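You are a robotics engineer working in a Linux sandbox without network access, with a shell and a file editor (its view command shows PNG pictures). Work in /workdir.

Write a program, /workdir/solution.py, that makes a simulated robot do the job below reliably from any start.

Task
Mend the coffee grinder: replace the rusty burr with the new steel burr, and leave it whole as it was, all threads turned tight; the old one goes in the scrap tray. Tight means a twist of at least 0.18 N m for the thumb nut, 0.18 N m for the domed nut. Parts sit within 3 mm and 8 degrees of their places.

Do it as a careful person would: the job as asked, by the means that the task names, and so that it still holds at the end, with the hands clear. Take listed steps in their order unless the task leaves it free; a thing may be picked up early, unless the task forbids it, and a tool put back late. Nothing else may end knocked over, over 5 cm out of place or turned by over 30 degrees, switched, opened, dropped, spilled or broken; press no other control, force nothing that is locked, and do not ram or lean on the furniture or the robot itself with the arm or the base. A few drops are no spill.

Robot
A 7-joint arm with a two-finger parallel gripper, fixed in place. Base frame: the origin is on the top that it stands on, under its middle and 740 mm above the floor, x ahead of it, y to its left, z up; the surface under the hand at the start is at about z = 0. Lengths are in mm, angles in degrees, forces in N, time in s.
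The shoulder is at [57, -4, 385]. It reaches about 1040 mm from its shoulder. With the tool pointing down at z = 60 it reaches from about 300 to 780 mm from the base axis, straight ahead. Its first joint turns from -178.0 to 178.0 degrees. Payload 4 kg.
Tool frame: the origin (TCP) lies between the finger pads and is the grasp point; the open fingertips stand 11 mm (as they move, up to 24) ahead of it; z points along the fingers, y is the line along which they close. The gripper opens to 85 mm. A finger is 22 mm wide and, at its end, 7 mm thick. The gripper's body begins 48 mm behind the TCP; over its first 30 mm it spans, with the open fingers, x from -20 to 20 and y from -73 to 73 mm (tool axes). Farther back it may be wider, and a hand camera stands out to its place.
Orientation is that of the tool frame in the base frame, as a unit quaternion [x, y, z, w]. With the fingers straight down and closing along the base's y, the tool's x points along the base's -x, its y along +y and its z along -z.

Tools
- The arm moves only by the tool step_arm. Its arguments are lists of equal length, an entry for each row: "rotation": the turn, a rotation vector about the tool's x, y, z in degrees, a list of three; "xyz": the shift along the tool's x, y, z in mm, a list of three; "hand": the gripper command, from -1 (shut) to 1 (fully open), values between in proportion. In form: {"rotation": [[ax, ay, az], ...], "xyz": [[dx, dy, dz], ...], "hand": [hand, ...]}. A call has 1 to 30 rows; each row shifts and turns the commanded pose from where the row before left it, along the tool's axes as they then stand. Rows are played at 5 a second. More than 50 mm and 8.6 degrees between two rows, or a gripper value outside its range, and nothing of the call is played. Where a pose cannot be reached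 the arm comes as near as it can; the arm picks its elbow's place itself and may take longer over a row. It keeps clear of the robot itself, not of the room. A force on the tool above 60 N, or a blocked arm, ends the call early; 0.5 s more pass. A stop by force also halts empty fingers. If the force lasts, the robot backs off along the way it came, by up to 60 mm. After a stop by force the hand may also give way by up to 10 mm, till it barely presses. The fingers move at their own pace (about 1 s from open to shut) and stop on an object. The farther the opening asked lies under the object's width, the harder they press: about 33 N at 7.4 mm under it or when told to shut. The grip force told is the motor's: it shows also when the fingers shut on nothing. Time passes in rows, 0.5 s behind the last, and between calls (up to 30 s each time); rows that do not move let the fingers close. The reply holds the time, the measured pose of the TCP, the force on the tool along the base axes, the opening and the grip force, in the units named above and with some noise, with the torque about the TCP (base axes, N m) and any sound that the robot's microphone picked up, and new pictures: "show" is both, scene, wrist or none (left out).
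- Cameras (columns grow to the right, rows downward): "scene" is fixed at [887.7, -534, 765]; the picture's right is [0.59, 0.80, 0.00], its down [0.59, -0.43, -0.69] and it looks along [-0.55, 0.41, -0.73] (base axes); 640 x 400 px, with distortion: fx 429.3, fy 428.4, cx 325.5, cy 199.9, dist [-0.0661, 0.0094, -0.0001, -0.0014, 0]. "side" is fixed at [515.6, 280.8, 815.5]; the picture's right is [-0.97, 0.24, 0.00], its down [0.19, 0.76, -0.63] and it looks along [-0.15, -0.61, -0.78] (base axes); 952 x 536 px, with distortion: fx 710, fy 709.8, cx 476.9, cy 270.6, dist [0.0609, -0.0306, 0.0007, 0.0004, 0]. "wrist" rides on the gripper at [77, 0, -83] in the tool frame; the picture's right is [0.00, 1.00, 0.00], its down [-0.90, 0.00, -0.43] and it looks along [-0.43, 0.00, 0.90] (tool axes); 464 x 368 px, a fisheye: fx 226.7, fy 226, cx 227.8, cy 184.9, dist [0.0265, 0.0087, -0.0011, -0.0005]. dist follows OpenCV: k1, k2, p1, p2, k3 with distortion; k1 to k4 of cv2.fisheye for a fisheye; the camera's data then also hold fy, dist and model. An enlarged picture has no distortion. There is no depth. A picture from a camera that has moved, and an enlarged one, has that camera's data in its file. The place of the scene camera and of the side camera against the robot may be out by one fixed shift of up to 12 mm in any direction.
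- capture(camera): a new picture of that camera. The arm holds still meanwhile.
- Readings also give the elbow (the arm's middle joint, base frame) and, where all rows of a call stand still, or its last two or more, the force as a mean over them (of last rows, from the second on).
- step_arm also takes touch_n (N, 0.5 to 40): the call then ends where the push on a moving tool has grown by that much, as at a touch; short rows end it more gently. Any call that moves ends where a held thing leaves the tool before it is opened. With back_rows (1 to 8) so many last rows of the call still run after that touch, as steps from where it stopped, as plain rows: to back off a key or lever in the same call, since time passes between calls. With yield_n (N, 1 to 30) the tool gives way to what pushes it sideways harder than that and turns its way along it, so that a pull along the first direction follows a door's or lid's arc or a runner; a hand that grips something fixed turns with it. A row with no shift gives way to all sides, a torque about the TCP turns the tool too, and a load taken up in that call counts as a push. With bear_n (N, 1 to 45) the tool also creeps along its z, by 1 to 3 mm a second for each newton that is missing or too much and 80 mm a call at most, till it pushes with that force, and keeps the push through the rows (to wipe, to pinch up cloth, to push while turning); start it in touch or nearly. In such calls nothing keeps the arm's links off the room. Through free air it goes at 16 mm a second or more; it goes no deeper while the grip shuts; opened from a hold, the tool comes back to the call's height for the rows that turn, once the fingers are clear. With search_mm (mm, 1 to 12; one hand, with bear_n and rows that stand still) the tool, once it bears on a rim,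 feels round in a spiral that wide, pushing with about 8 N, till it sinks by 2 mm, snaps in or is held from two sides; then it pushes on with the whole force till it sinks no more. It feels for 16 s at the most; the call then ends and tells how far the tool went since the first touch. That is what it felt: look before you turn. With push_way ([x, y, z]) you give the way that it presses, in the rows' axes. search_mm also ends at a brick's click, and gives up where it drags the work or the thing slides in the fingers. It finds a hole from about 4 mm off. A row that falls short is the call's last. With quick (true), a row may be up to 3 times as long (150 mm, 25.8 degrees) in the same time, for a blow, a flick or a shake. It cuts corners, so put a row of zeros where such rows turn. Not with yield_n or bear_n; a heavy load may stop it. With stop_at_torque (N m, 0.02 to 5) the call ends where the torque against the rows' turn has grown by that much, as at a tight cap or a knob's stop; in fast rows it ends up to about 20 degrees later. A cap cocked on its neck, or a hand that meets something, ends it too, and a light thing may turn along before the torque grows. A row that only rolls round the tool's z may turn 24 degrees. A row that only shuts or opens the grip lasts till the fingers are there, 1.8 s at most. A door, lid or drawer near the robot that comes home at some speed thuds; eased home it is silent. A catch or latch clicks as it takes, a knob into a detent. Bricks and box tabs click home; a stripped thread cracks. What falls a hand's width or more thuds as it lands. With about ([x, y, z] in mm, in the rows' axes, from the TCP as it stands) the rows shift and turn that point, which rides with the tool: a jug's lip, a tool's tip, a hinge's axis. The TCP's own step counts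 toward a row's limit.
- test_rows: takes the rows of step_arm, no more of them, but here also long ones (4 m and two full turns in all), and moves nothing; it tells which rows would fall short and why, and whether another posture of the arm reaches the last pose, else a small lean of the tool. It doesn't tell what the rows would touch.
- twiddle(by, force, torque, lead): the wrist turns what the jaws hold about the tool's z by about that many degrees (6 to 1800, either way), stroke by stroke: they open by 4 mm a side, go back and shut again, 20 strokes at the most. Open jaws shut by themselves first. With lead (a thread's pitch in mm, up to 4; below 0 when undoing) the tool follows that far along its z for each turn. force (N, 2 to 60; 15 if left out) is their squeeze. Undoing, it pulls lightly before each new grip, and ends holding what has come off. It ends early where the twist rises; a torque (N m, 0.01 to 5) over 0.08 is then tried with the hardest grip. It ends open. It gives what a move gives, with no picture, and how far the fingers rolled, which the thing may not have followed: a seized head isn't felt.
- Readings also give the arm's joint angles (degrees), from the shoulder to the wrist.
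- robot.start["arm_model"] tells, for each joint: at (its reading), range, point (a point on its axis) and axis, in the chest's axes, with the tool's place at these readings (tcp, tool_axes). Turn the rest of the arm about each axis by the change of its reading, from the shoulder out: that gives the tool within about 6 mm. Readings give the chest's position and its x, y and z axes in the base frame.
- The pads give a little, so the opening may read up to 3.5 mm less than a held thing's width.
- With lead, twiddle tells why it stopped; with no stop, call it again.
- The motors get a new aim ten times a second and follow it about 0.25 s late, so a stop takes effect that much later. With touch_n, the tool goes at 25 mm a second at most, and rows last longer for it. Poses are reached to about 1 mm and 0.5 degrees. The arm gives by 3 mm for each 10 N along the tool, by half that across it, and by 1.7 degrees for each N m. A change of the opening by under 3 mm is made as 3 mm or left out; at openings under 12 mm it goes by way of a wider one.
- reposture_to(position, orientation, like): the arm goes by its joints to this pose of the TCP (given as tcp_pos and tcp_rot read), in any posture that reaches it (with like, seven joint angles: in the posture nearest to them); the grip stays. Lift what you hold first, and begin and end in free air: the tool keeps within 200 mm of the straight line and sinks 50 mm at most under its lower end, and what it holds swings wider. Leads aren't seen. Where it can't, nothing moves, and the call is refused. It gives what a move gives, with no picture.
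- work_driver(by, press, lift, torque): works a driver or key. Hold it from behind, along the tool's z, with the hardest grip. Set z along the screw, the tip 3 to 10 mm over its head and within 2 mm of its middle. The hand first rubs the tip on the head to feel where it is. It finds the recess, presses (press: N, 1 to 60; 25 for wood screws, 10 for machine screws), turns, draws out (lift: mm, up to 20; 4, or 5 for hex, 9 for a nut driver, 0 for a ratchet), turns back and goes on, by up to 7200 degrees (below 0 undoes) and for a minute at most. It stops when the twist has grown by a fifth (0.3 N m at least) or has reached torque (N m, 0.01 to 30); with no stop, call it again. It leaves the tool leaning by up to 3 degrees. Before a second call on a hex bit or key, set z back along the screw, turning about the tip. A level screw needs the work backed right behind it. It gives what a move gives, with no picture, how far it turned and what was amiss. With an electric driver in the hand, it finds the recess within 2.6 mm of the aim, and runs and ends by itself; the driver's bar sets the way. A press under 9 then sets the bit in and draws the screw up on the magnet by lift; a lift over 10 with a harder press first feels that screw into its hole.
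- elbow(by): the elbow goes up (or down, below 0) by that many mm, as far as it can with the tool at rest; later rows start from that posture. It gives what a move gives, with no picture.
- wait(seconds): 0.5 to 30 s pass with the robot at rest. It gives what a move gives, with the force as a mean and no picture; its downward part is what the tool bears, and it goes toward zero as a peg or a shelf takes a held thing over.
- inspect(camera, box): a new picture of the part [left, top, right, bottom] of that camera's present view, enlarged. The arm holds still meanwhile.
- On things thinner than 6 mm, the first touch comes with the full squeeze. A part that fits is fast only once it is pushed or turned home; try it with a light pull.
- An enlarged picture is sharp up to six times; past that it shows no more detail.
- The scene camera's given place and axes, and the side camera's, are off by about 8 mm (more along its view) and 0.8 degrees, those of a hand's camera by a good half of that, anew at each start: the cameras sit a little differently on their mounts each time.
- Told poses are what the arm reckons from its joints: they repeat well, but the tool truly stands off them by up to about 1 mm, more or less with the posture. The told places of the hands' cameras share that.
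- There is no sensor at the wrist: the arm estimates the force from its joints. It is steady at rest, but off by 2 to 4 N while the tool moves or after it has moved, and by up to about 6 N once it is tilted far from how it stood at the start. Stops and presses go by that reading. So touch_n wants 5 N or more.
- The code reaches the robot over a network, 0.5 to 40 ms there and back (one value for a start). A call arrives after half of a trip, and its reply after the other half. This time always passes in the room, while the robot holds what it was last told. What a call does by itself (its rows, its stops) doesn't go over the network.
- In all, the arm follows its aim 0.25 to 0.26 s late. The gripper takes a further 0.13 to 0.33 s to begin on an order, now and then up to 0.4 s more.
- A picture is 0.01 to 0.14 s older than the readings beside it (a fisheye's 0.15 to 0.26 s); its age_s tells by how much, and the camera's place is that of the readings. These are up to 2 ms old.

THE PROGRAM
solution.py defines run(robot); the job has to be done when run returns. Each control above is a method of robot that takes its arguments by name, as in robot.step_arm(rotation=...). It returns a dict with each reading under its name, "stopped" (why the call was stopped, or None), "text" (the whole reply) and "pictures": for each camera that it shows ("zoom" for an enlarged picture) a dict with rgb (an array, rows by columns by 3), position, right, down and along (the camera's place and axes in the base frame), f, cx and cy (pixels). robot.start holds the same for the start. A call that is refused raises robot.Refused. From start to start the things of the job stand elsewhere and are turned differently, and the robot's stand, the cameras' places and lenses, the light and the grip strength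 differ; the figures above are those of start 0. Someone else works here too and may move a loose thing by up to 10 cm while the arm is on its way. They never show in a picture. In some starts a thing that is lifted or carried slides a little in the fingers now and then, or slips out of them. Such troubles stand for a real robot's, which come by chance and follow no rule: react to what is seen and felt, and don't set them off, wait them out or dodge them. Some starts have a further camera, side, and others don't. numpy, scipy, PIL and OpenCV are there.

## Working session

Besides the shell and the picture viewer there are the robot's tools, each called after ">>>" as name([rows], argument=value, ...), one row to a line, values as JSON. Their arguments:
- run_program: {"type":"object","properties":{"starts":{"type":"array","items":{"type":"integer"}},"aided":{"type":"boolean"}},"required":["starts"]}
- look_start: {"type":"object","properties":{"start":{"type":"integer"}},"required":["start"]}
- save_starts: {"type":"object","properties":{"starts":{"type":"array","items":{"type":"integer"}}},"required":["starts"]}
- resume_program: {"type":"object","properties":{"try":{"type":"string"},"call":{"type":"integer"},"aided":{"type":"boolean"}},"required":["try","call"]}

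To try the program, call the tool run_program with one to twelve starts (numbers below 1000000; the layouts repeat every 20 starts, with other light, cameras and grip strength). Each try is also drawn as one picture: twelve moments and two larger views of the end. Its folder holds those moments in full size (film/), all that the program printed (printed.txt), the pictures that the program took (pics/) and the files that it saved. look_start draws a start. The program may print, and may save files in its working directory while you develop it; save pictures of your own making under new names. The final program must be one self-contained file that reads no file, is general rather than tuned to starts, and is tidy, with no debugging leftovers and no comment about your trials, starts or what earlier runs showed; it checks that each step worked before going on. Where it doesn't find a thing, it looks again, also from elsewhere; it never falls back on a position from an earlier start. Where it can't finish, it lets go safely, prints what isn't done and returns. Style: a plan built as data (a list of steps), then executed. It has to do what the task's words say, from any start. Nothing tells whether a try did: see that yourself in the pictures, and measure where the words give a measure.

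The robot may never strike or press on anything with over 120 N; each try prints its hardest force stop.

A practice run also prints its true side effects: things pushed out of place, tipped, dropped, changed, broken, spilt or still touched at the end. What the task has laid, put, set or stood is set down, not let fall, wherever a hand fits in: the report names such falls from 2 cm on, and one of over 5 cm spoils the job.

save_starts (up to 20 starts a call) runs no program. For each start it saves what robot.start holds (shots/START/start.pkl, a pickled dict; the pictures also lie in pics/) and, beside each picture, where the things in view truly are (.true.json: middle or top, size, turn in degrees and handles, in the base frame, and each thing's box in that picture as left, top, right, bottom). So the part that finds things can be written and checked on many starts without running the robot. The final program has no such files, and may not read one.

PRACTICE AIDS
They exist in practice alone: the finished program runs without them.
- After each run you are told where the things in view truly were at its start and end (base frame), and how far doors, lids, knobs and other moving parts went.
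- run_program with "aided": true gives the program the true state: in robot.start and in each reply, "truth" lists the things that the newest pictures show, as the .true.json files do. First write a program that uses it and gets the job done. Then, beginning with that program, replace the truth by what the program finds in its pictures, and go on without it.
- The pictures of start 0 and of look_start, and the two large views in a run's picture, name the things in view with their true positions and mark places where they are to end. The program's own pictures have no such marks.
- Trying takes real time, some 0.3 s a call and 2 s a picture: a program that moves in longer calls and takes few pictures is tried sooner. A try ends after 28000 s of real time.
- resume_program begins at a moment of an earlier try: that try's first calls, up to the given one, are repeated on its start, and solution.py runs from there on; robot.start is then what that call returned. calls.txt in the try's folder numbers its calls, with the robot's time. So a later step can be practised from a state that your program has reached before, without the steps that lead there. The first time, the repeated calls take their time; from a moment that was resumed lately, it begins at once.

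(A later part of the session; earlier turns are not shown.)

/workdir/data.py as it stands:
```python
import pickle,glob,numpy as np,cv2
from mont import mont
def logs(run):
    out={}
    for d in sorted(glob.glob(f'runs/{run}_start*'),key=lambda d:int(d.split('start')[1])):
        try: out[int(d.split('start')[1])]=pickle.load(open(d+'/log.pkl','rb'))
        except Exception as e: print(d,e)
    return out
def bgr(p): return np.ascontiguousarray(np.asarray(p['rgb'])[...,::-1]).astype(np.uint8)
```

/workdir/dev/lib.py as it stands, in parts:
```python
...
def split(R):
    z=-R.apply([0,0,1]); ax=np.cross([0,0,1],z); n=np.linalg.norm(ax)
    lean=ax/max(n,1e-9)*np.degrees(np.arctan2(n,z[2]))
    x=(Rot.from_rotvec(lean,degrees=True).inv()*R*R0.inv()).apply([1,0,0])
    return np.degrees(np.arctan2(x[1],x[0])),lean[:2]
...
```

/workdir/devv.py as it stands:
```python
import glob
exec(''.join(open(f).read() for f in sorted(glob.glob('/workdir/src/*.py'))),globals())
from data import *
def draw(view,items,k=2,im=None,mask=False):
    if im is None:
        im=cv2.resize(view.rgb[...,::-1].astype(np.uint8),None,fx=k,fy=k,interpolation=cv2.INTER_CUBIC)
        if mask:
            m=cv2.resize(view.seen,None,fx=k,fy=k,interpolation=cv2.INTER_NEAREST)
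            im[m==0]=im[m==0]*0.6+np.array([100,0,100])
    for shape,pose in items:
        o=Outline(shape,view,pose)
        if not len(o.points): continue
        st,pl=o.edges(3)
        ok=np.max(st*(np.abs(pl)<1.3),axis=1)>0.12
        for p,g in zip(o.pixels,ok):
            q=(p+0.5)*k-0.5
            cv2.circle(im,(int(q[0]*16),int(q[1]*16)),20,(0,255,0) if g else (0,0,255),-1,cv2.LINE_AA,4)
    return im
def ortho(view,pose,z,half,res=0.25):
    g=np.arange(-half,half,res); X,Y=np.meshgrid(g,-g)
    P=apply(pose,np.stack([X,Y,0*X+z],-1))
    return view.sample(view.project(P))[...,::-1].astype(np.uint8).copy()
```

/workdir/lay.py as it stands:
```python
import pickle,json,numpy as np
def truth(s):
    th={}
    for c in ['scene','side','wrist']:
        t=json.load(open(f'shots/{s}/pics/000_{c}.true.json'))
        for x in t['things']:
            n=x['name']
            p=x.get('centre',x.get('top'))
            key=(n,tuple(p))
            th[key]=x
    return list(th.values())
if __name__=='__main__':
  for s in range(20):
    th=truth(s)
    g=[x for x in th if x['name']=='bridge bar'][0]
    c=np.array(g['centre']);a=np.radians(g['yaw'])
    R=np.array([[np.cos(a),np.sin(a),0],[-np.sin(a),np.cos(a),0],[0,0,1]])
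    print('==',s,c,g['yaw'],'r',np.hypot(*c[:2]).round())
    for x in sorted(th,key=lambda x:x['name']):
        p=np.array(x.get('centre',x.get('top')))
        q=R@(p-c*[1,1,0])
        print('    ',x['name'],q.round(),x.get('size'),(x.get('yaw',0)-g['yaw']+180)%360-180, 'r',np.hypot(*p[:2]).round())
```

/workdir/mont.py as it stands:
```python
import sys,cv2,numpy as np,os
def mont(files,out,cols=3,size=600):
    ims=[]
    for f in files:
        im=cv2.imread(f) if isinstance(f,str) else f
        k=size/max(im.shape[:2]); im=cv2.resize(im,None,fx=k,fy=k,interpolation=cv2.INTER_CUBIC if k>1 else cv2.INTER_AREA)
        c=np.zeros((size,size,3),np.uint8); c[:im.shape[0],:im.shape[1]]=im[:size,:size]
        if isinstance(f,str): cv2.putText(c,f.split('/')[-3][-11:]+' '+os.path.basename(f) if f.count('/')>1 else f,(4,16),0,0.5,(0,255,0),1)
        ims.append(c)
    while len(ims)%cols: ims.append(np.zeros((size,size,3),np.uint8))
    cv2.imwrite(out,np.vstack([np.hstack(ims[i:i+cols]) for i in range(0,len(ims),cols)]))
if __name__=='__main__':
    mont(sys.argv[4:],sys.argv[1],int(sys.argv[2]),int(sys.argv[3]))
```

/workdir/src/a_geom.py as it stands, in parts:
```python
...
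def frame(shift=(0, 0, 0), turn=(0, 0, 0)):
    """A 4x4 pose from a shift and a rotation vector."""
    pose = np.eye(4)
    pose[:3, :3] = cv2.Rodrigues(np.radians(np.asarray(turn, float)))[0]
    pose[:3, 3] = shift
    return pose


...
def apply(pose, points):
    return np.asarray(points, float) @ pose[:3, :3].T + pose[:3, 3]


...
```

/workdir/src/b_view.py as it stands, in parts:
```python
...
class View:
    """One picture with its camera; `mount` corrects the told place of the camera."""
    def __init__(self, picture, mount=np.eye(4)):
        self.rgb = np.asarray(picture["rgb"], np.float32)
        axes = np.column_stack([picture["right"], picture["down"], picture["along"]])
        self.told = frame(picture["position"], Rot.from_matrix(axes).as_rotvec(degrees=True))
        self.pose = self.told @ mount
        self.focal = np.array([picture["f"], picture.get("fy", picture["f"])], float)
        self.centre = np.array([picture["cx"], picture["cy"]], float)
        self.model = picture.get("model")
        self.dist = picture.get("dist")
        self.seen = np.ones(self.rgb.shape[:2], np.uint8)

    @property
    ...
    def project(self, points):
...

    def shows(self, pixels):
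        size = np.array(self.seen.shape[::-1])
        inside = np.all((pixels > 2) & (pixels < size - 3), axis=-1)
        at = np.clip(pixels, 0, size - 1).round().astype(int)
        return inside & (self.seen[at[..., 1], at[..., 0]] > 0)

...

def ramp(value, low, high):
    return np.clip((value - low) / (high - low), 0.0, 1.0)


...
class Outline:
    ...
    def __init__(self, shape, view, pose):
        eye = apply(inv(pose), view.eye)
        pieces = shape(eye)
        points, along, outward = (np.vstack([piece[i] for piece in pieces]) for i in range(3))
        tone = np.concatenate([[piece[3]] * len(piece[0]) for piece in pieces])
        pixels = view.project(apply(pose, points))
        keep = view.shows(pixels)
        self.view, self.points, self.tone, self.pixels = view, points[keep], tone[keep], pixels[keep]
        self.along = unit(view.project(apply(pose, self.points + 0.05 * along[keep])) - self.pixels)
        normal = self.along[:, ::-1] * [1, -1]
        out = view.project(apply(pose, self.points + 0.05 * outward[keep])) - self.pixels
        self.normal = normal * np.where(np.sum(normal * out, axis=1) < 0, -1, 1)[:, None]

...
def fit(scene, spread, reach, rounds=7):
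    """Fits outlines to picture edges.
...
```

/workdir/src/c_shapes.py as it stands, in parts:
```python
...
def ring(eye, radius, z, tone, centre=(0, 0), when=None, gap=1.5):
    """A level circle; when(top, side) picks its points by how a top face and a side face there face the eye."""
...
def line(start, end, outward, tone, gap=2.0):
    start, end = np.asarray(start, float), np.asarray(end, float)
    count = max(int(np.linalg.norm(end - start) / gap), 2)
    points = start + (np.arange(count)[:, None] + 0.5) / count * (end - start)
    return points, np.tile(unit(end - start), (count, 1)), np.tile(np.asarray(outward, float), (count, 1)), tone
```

View /workdir/v/a.png

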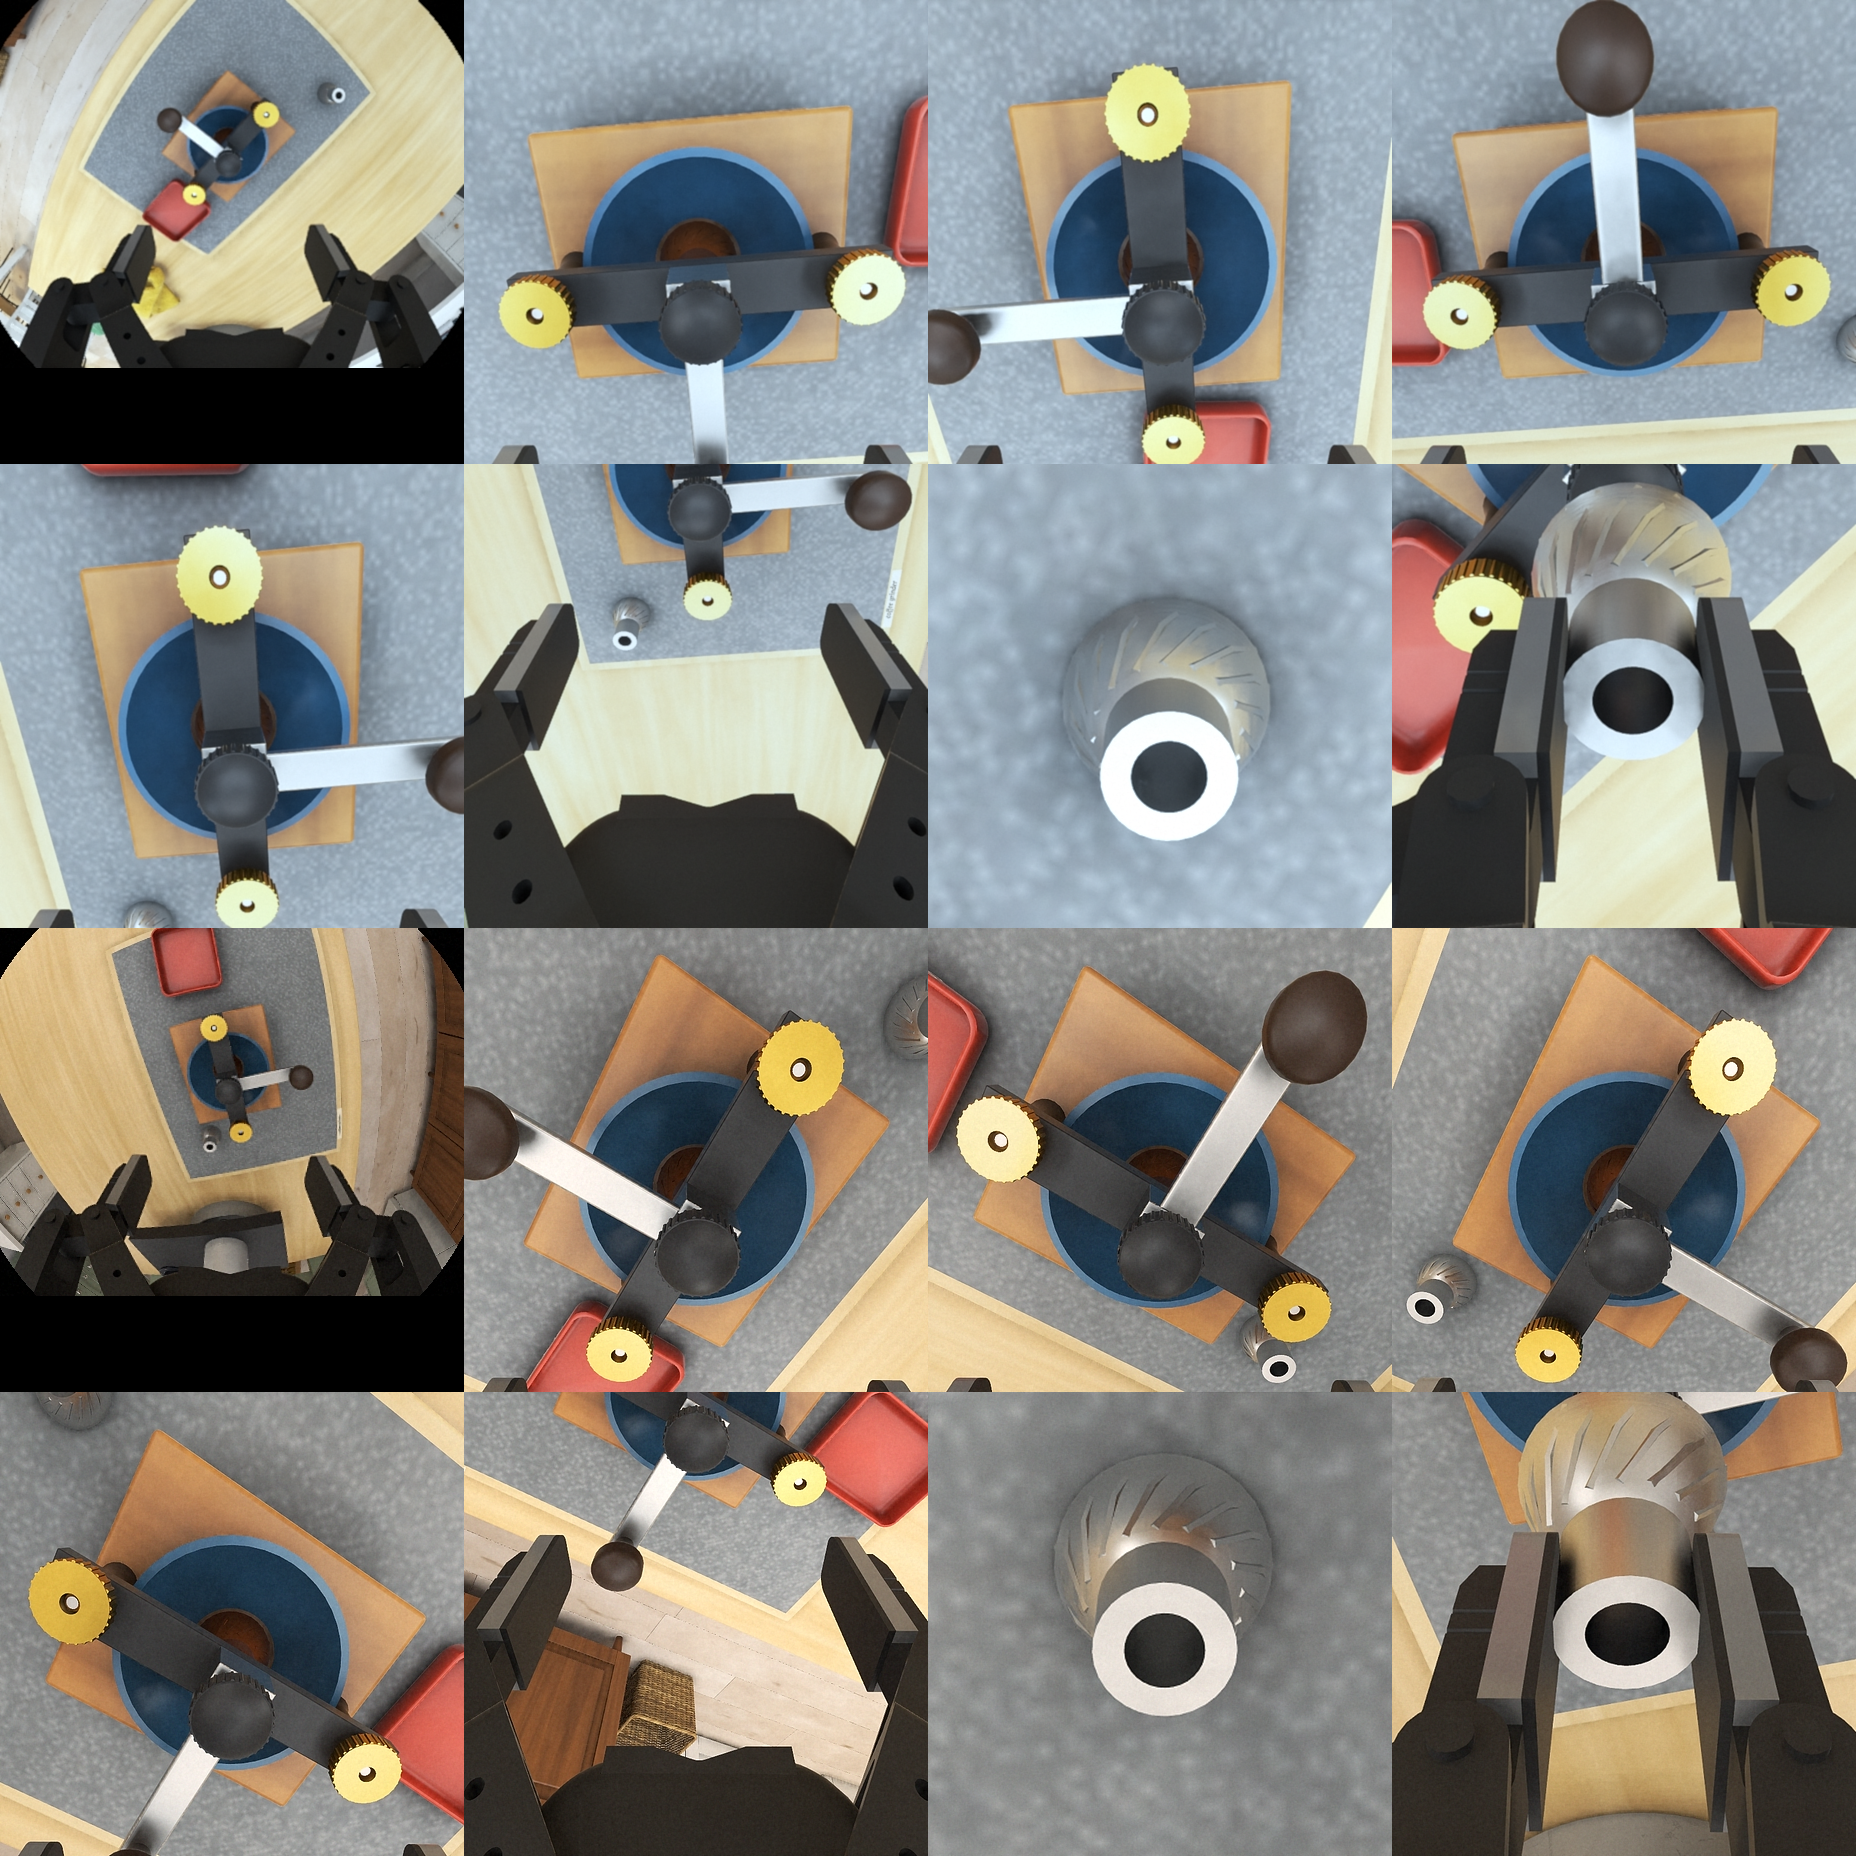

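View /workdir/start0/pics/000_side.png

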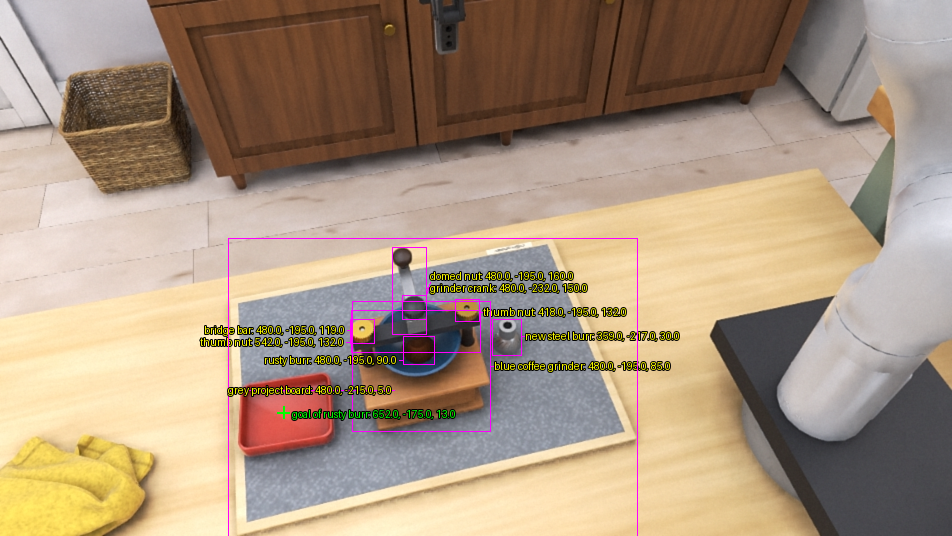

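```bash
cd /workdir; python3 - <<'E'
from data import *
import os
fs=[]
seen=set()
for f in sorted(glob.glob('runs/00[2-6]*/pics/*_zoom.png')):
    fs.append(f)
print(len(fs))
ims=[]
for f in fs:
    im=cv2.imread(f); im=cv2.resize(im,(464,464))
    cv2.putText(im,f[5:8]+'/'+os.path.basename(f)[:3],(5,30),0,1,(0,0,255),2)
    ims.append(im)
mont(ims,'v/a.png',8,250)
E
```

```text
42
```

View /workdir/v/a.png

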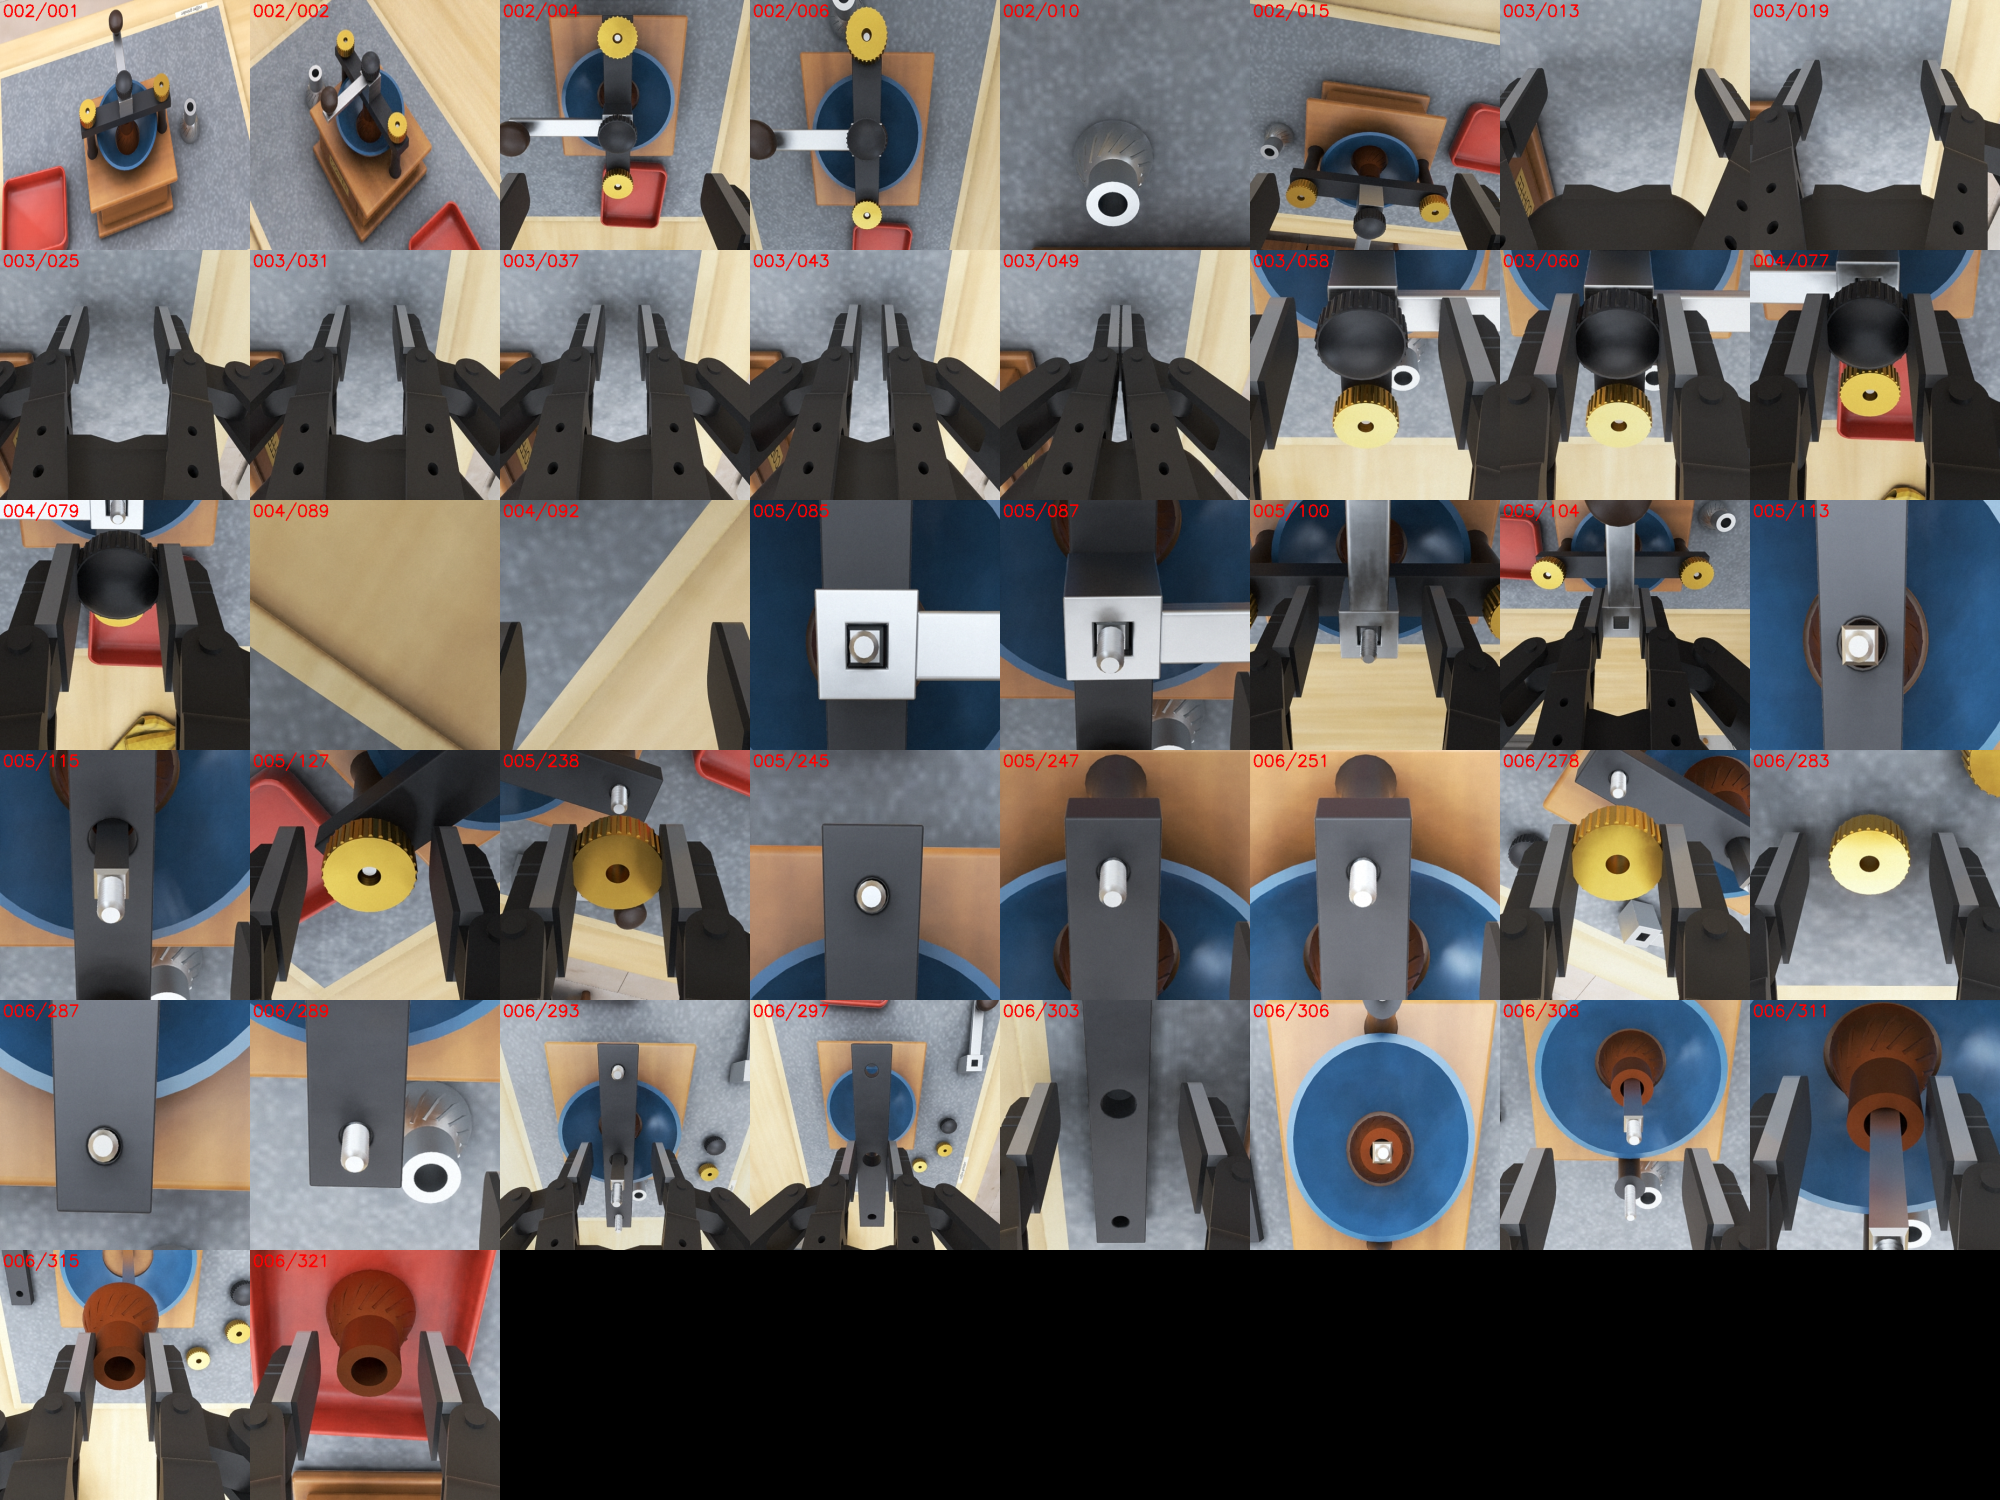

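```bash
cd /workdir; python3 - <<'E'
import re
s=open('src/b_view.py').read()
a=s.index("    def shows(self, pixels):"); b=s.index("def ramp(")
s=s[:a]+'''    def shows(self, points):
        """Which of these points lie in the picture with nothing known in front of them."""
        pixels = self.project(points)
        seen = np.all((pixels > 2) & (pixels < np.array(self.rgb.shape[1::-1]) - 3), axis=-1)
        for pose, (low, high) in self.blocks:
            start = apply(inv(pose), self.eye)
            way = apply(inv(pose), points) - start + 1e-9
            ends = (low - start) / way, (high - start) / way
            enter, leave = np.minimum(*ends).max(axis=-1), np.maximum(*ends).min(axis=-1)
            seen &= ~((enter < leave) & (leave > 0) & (leave < 1))
        return seen


'''+s[b:]
s=s.replace("        self.seen = np.ones(self.rgb.shape[:2], np.uint8)\n","        self.blocks = []\n")
s=s.replace("keep = view.shows(pixels)","keep = view.shows(apply(pose, points))")
open('src/b_view.py','w').write(s)
s=open('devv.py').read()
s=s.replace('''        if mask:
            m=cv2.resize(view.seen,None,fx=k,fy=k,interpolation=cv2.INTER_NEAREST)
            im[m==0]=im[m==0]*0.6+np.array([100,0,100])
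''','''        if mask:
            for pose,(lo,hi) in view.blocks:
                c=np.array([[x,y,z] for x in (lo[0],hi[0]) for y in (lo[1],hi[1]) for z in (lo[2],hi[2])])
                for i in range(8):
                    for b in (1,2,4):
                        if not i&b:
                            P=apply(pose,np.linspace(c[i],c[i|b],12)); P=P[(P-view.eye)@view.pose[:3,2]>3]
                            if len(P)>1: cv2.polylines(im,[np.clip((view.project(P)+.5)*k,-9999,9999).astype(np.int32)],False,(255,0,255),1)
''')
open('devv.py','w').write(s)
E
cat > t2.py <<'E'
from devv import *
L=logs('007')
M=pickle.load(open('M.pkl','rb'))
def tr(s):
    t=[x for x in L[s][0]['truth'] if x['name']=='bridge bar'][0]
    return frame([*t['centre'][:2],0],[0,0,t['yaw']])
def rect(hx,hy,z,tone):
    return [line([-hx,-hy,z],[hx,-hy,z],[0,-1,0],tone),line([-hx,hy,z],[hx,hy,z],[0,1,0],tone),line([-hx,-hy,z],[-hx,hy,z],[-1,0,0],tone),line([hx,-hy,z],[hx,hy,z],[1,0,0],tone)]
def sc(r,z,c=(0,0)):
    p=frame([*c,z]); p[0,0]=p[1,1]=r; return p
ims=[];X=[]
for s in L:
    V=[View(e['pic']) for e in L[s] if e['tag']=='cal']; G=tr(s)
    def S(sx,sy,z,cx=0,cy=0):
        p=frame([cx,cy,z]); p[0,0]=sx; p[1,1]=sy; return p
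    def scene(x):
        m=M[s]@frame(x[:3],x[3:6]); g=G@frame([x[6],x[7],0],[0,0,x[8]]); d=x[9:]
        out=[]
        for v in V:
            v.pose=v.told@m
            out+=[(v,lambda e:rect(74,63.5,0,'warm'),g@S(1+d[0]/74,1+d[1]/63.5,69+d[2])),
              (v,lambda e:[ring(e,51.5,0,'blue')],g@S(1+d[3]/51.5,1+d[3]/51.5,99+d[4])),
              (v,lambda e:[ring(e,48.5,0,'dark')],g@S(1+d[5]/48.5,1+d[5]/48.5,99+d[6]))]
            for k in(-1,1):
                out+=[(v,lambda e:[ring(e,3.2,0,'dark',gap=.6)],g@S(1+d[7]/3.2,1+d[7]/3.2,140,k*(62+d[9]))),
                      (v,lambda e:[ring(e,12.6,0,'light',gap=1)],g@S(1+d[8]/12.6,1+d[8]/12.6,140,k*(62+d[9])))]
        return out
    x,q=fit(scene,[1,1,1,.3,.3,.3,1,1,.5]+[1,1,2,1,2,1,2,.3,.5,.5],4)
    print(s,x.round(2),round(q,2)); X.append(x)
    if s in(1,16):
        ims+=[draw(V[0],[(b,c) for a,b,c in scene(x) if a is V[0]])]
X=np.array(X); print(X.mean(0).round(2)); print(X.std(0).round(2))
mont(ims,'v/a.png',2,928)
E
python3 t2.py 2>&1 | tail -30; python3 - <<'E'
import sys; sys.path.insert(0,'/workdir')
import os; os.chdir('/workdir')
from lay import *
from collections import Counter
print(Counter((x['name'],tuple(x.get('size',()))) for s in range(20) for x in truth(s)))
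E
```

```text
1 [ 0.4   2.09  0.09  0.64 -0.14 -0.1   0.33  0.05 -0.01  0.35  0.05 -1.32
  0.59 -1.24 -0.07 -1.28  0.02  0.58 -0.45] 0.83
2 [ 1.95  1.64  0.27  0.6  -0.61 -0.47  0.33  0.35  0.38  0.4  -0.03 -1.05
  0.71 -1.4   0.06 -1.32 -0.    0.56 -0.22] 0.82
3 [ 0.18  0.49  0.17  0.1  -0.03 -0.06 -0.12 -0.23  0.01  0.59  0.19 -2.53
  0.62 -1.95 -0.13 -1.88 -0.09  0.64 -0.69] 0.83
4 [-1.26  0.84  0.09  0.26  0.34  0.34  0.03 -0.23 -0.1   0.15 -0.6   1.12
  0.58 -0.44 -0.02 -0.47 -0.    0.6   0.1 ] 0.63
5 [-0.22 -0.5   0.2  -0.16  0.04  0.17 -0.22  0.04 -0.17  0.66  0.29 -2.71
  0.59 -1.85 -0.06 -1.78 -0.03  0.5  -0.62] 0.81
8 [-0.43 -0.58  0.2  -0.15  0.1  -0.03 -1.03 -0.55  0.05  0.61  0.31 -2.5
  0.72 -2.14  0.05 -2.09 -0.01  0.57 -0.46] 0.74
10 [-1.18  2.48  0.36  0.76  0.31  0.25 -0.57  0.45 -0.09  0.49  0.1  -1.81
  0.6  -1.61 -0.04 -1.52 -0.02  0.52 -0.47] 0.8
11 [ 0.08 -0.15  0.41  0.08  0.04  0.07  0.02  0.02  0.18  0.79  0.42 -2.07
  0.89 -1.91  0.11 -1.67 -0.04  0.65 -0.29] 0.77
14 [ 0.89  1.44  0.21  0.41 -0.22 -0.25  0.88 -0.11  0.08  0.22 -0.17 -1.09
  0.43 -1.08 -0.17 -1.01  0.02  0.54 -0.45] 0.83
16 [ 2.18 -0.11 -0.03  0.03 -0.66 -0.62  0.06  0.06  0.28  0.5  -0.14 -1.89
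  0.64 -1.91  0.05 -1.72  0.08  0.55 -0.35] 0.74
17 [-1.37 -0.26  0.14 -0.1   0.32  0.17 -0.78  0.71 -0.14  0.74  0.37 -2.66
  0.77 -2.1   0.17 -2.07  0.05  0.5  -0.4 ] 0.73
19 [-1.91  0.9   0.16  0.33  0.53  0.34  0.24 -0.27 -0.    0.32 -0.1  -1.19
  0.53 -1.38 -0.1  -1.28 -0.01  0.56 -0.49] 0.8
[-0.06  0.69  0.19  0.23  0.   -0.02 -0.07  0.02  0.04  0.48  0.06 -1.64
  0.64 -1.58 -0.01 -1.51 -0.    0.56 -0.4 ]
[1.23 1.   0.11 0.31 0.35 0.29 0.5  0.33 0.16 0.19 0.28 1.03 0.11 0.48
 0.1  0.45 0.04 0.05 0.19]
Counter({('thumb nut', (26.0, 25.0, 15.0)): 40, ('new steel burr', (39.0, 37.0, 42.0)): 20, ('bridge bar', (152.0, 22.0, 12.0)): 20, ('grinder crank', (24.0, 95.0, 51.0)): 20, ('domed nut', (26.0, 25.0, 20.0)): 20, ('rusty burr', (39.0, 37.0, 42.0)): 20, ('mend scrap', (104.0, 84.0)): 20, ('blue coffee grinder', (150.0, 134.0, 152.0)): 14, ('grey project board', (480.0, 340.0, 9.0)): 10, ('scrap tray', (110.0, 90.0, 24.0)): 5, ('yellow t-shirt', ()): 1})
```

```bash
cd /workdir; sed -i 's/\[1,1,1,.3,.3,.3,1,1,.5\]+\[1,1,2,1,2,1,2,.3,.5,.5\],4)/[4,4,4,1,1,1,2,2,1]+[1,1,3,1,3,1,3,.3,.5,.001],4,12)/; s/12\.6/13.1/g; s/print(s,x.round(2),round(q,2)); X.append(x)/print(s,(M[s][:3,3]+x[:3]).round(1),x[9:].round(2),round(q,2)); X.append(x); M2[s]=M[s]@frame(x[:3],x[3:6])/; s/^ims=\[\];X=\[\]/ims=[];X=[];M2={};np.set_printoptions(linewidth=200,suppress=True)/' t2.py; echo "pickle.dump(M2,open('M2.pkl','wb'))" >> t2.py; python3 t2.py
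```

```text
1 [-2.7 -0.1 -2.4] [ 1.22  0.79 -2.83  1.08 -2.04  0.38 -2.06  0.05  0.19 -0.  ] 0.83
2 [-2.6  1.6 10.1] [ 0.88  0.38 -1.97  0.98 -1.89  0.31 -1.8   0.01  0.1  -0.  ] 0.82
3 [3.2 3.7 3.2] [ 1.45  0.93 -3.43  1.21 -2.47  0.42 -2.4  -0.06  0.29 -0.  ] 0.83
4 [-1.2 -3.3 -1.6] [ 0.24 -0.49  0.59  0.59 -0.67 -0.01 -0.68 -0.01  0.1   0.  ] 0.63
5 [ 1.4 -1.1 -2.5] [ 1.32  0.85 -3.19  1.09 -2.18  0.41 -2.12  0.    0.14 -0.  ] 0.81
8 [0.3 2.2 4.5] [ 1.13  0.75 -2.93  1.09 -2.41  0.4  -2.36  0.02  0.17 -0.  ] 0.74
10 [ 1.1 -2.7 -1.6] [ 1.35  0.83 -3.25  1.11 -2.37  0.42 -2.26  0.01  0.13 -0.  ] 0.8
11 [ 4.3 -3.8  6.7] [ 1.21  0.77 -2.63  1.16 -2.23  0.37 -1.97 -0.03  0.22 -0.  ] 0.78
14 [ 1.   2.6 -3.5] [ 0.89  0.41 -2.04  0.87 -1.61  0.23 -1.53  0.04  0.13 -0.  ] 0.83
16 [-2.  -2.7  2.8] [ 0.61 -0.04 -0.78  0.81 -1.43  0.2  -1.31  0.08  0.08 -0.  ] 0.7
17 [ 1.6  5.8 -1.9] [ 1.25  0.81 -3.21  1.12 -2.43  0.5  -2.4   0.08  0.09 -0.  ] 0.74
19 [ 0.9 -7.6 -8.7] [ 1.01  0.49 -2.08  0.98 -1.88  0.32 -1.77  0.02  0.16 -0.  ] 0.8
[-0.11  0.97 -0.85  0.28  0.04 -0.17 -0.07  0.02  0.2   1.05  0.54 -2.31  1.01 -1.97  0.33 -1.89  0.02  0.15 -0.  ]
[1.34 1.21 0.52 0.37 0.37 0.65 0.51 0.33 0.57 0.33 0.41 1.14 0.17 0.51 0.13 0.49 0.04 0.06 0.  ]
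```

View /workdir/v/a.png

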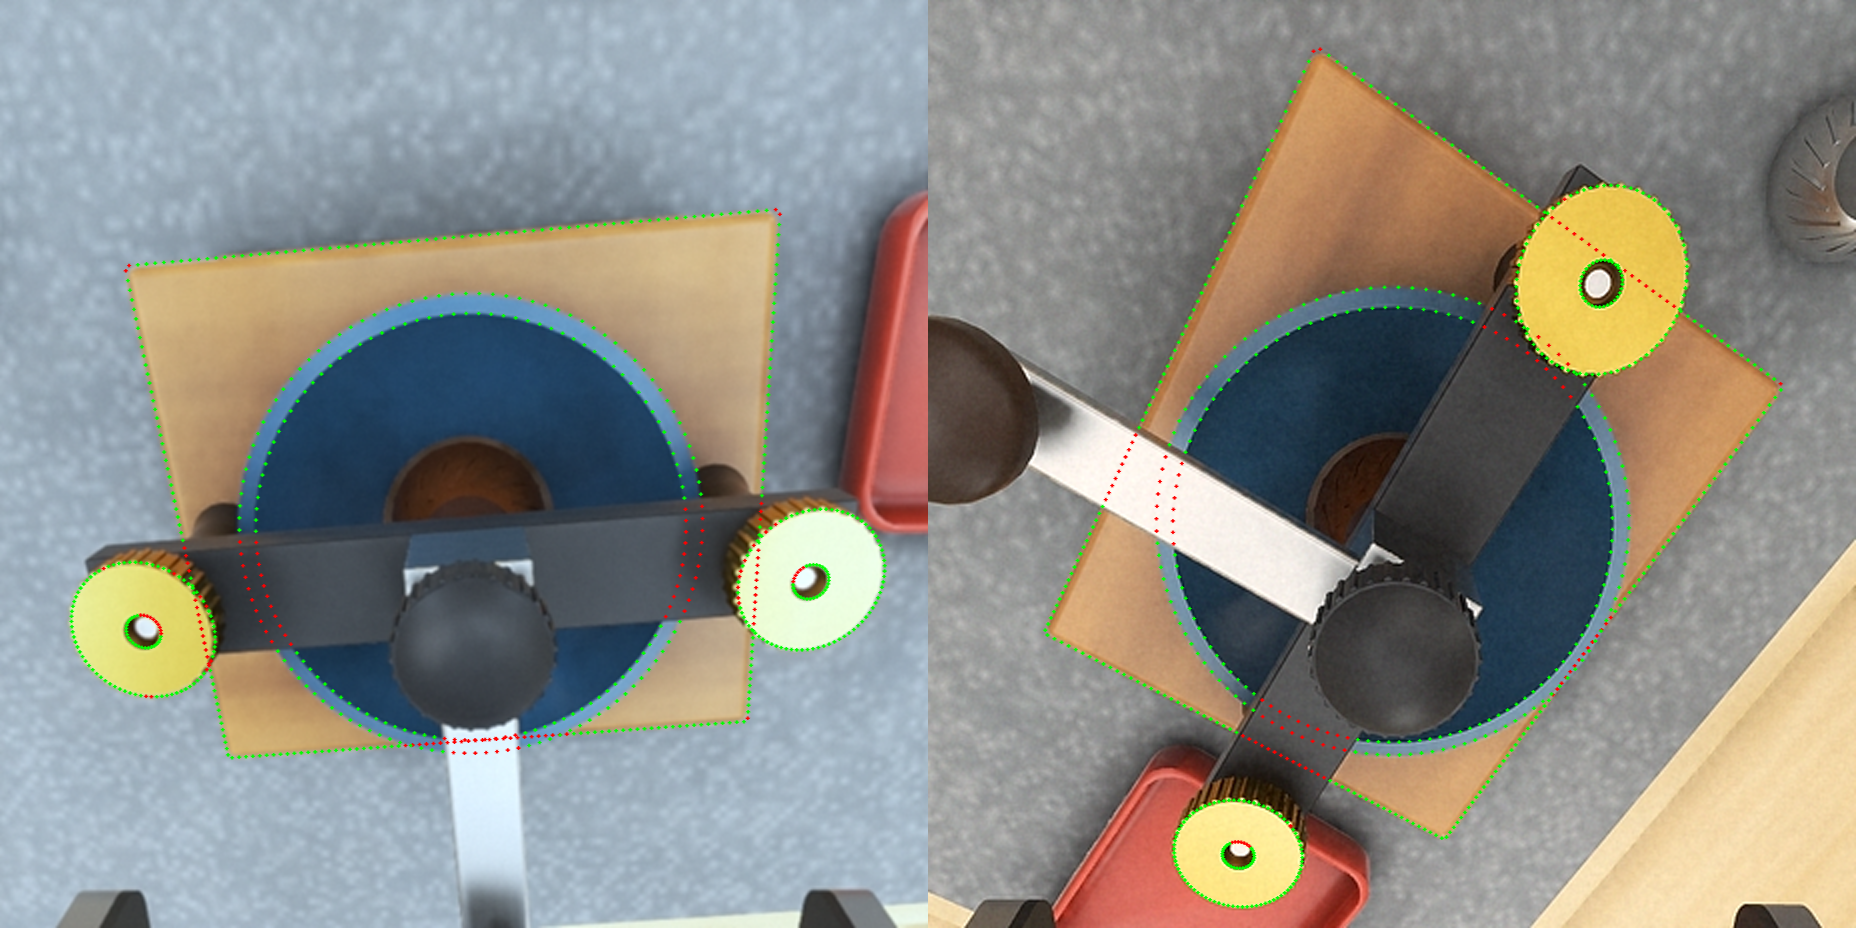

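```bash
cd /workdir; cat >> data.py <<'E'
import json
def pic(tag):
    run,n=tag.split('/')
    f=glob.glob(f'runs/{run}_start*/pics/{n}_*.png')[0]
    j=json.load(open(f[:-4]+'.json')); j['rgb']=cv2.imread(f)[...,::-1]
    return j
E
cat runs/006_start0/pics/306_zoom.json; echo; python3 - <<'E'
from devv import *
ims=[bgr(pic(t)) for t in '003/058 004/079 005/087 005/104 006/297 006/303 006/306 006/315 006/321'.split()]
mont(ims,'v/a.png',3,620)
E
```

```text
{"position": [481.6, -195.3, 284.1], "right": [-0.004, -1.0, -0.0023], "down": [-0.8999, 0.0026, 0.436], "along": [-0.436, 0.0038, -0.8999], "f": 568.0, "cx": 231.1, "cy": 541.9, "age_s": 0.209}
```

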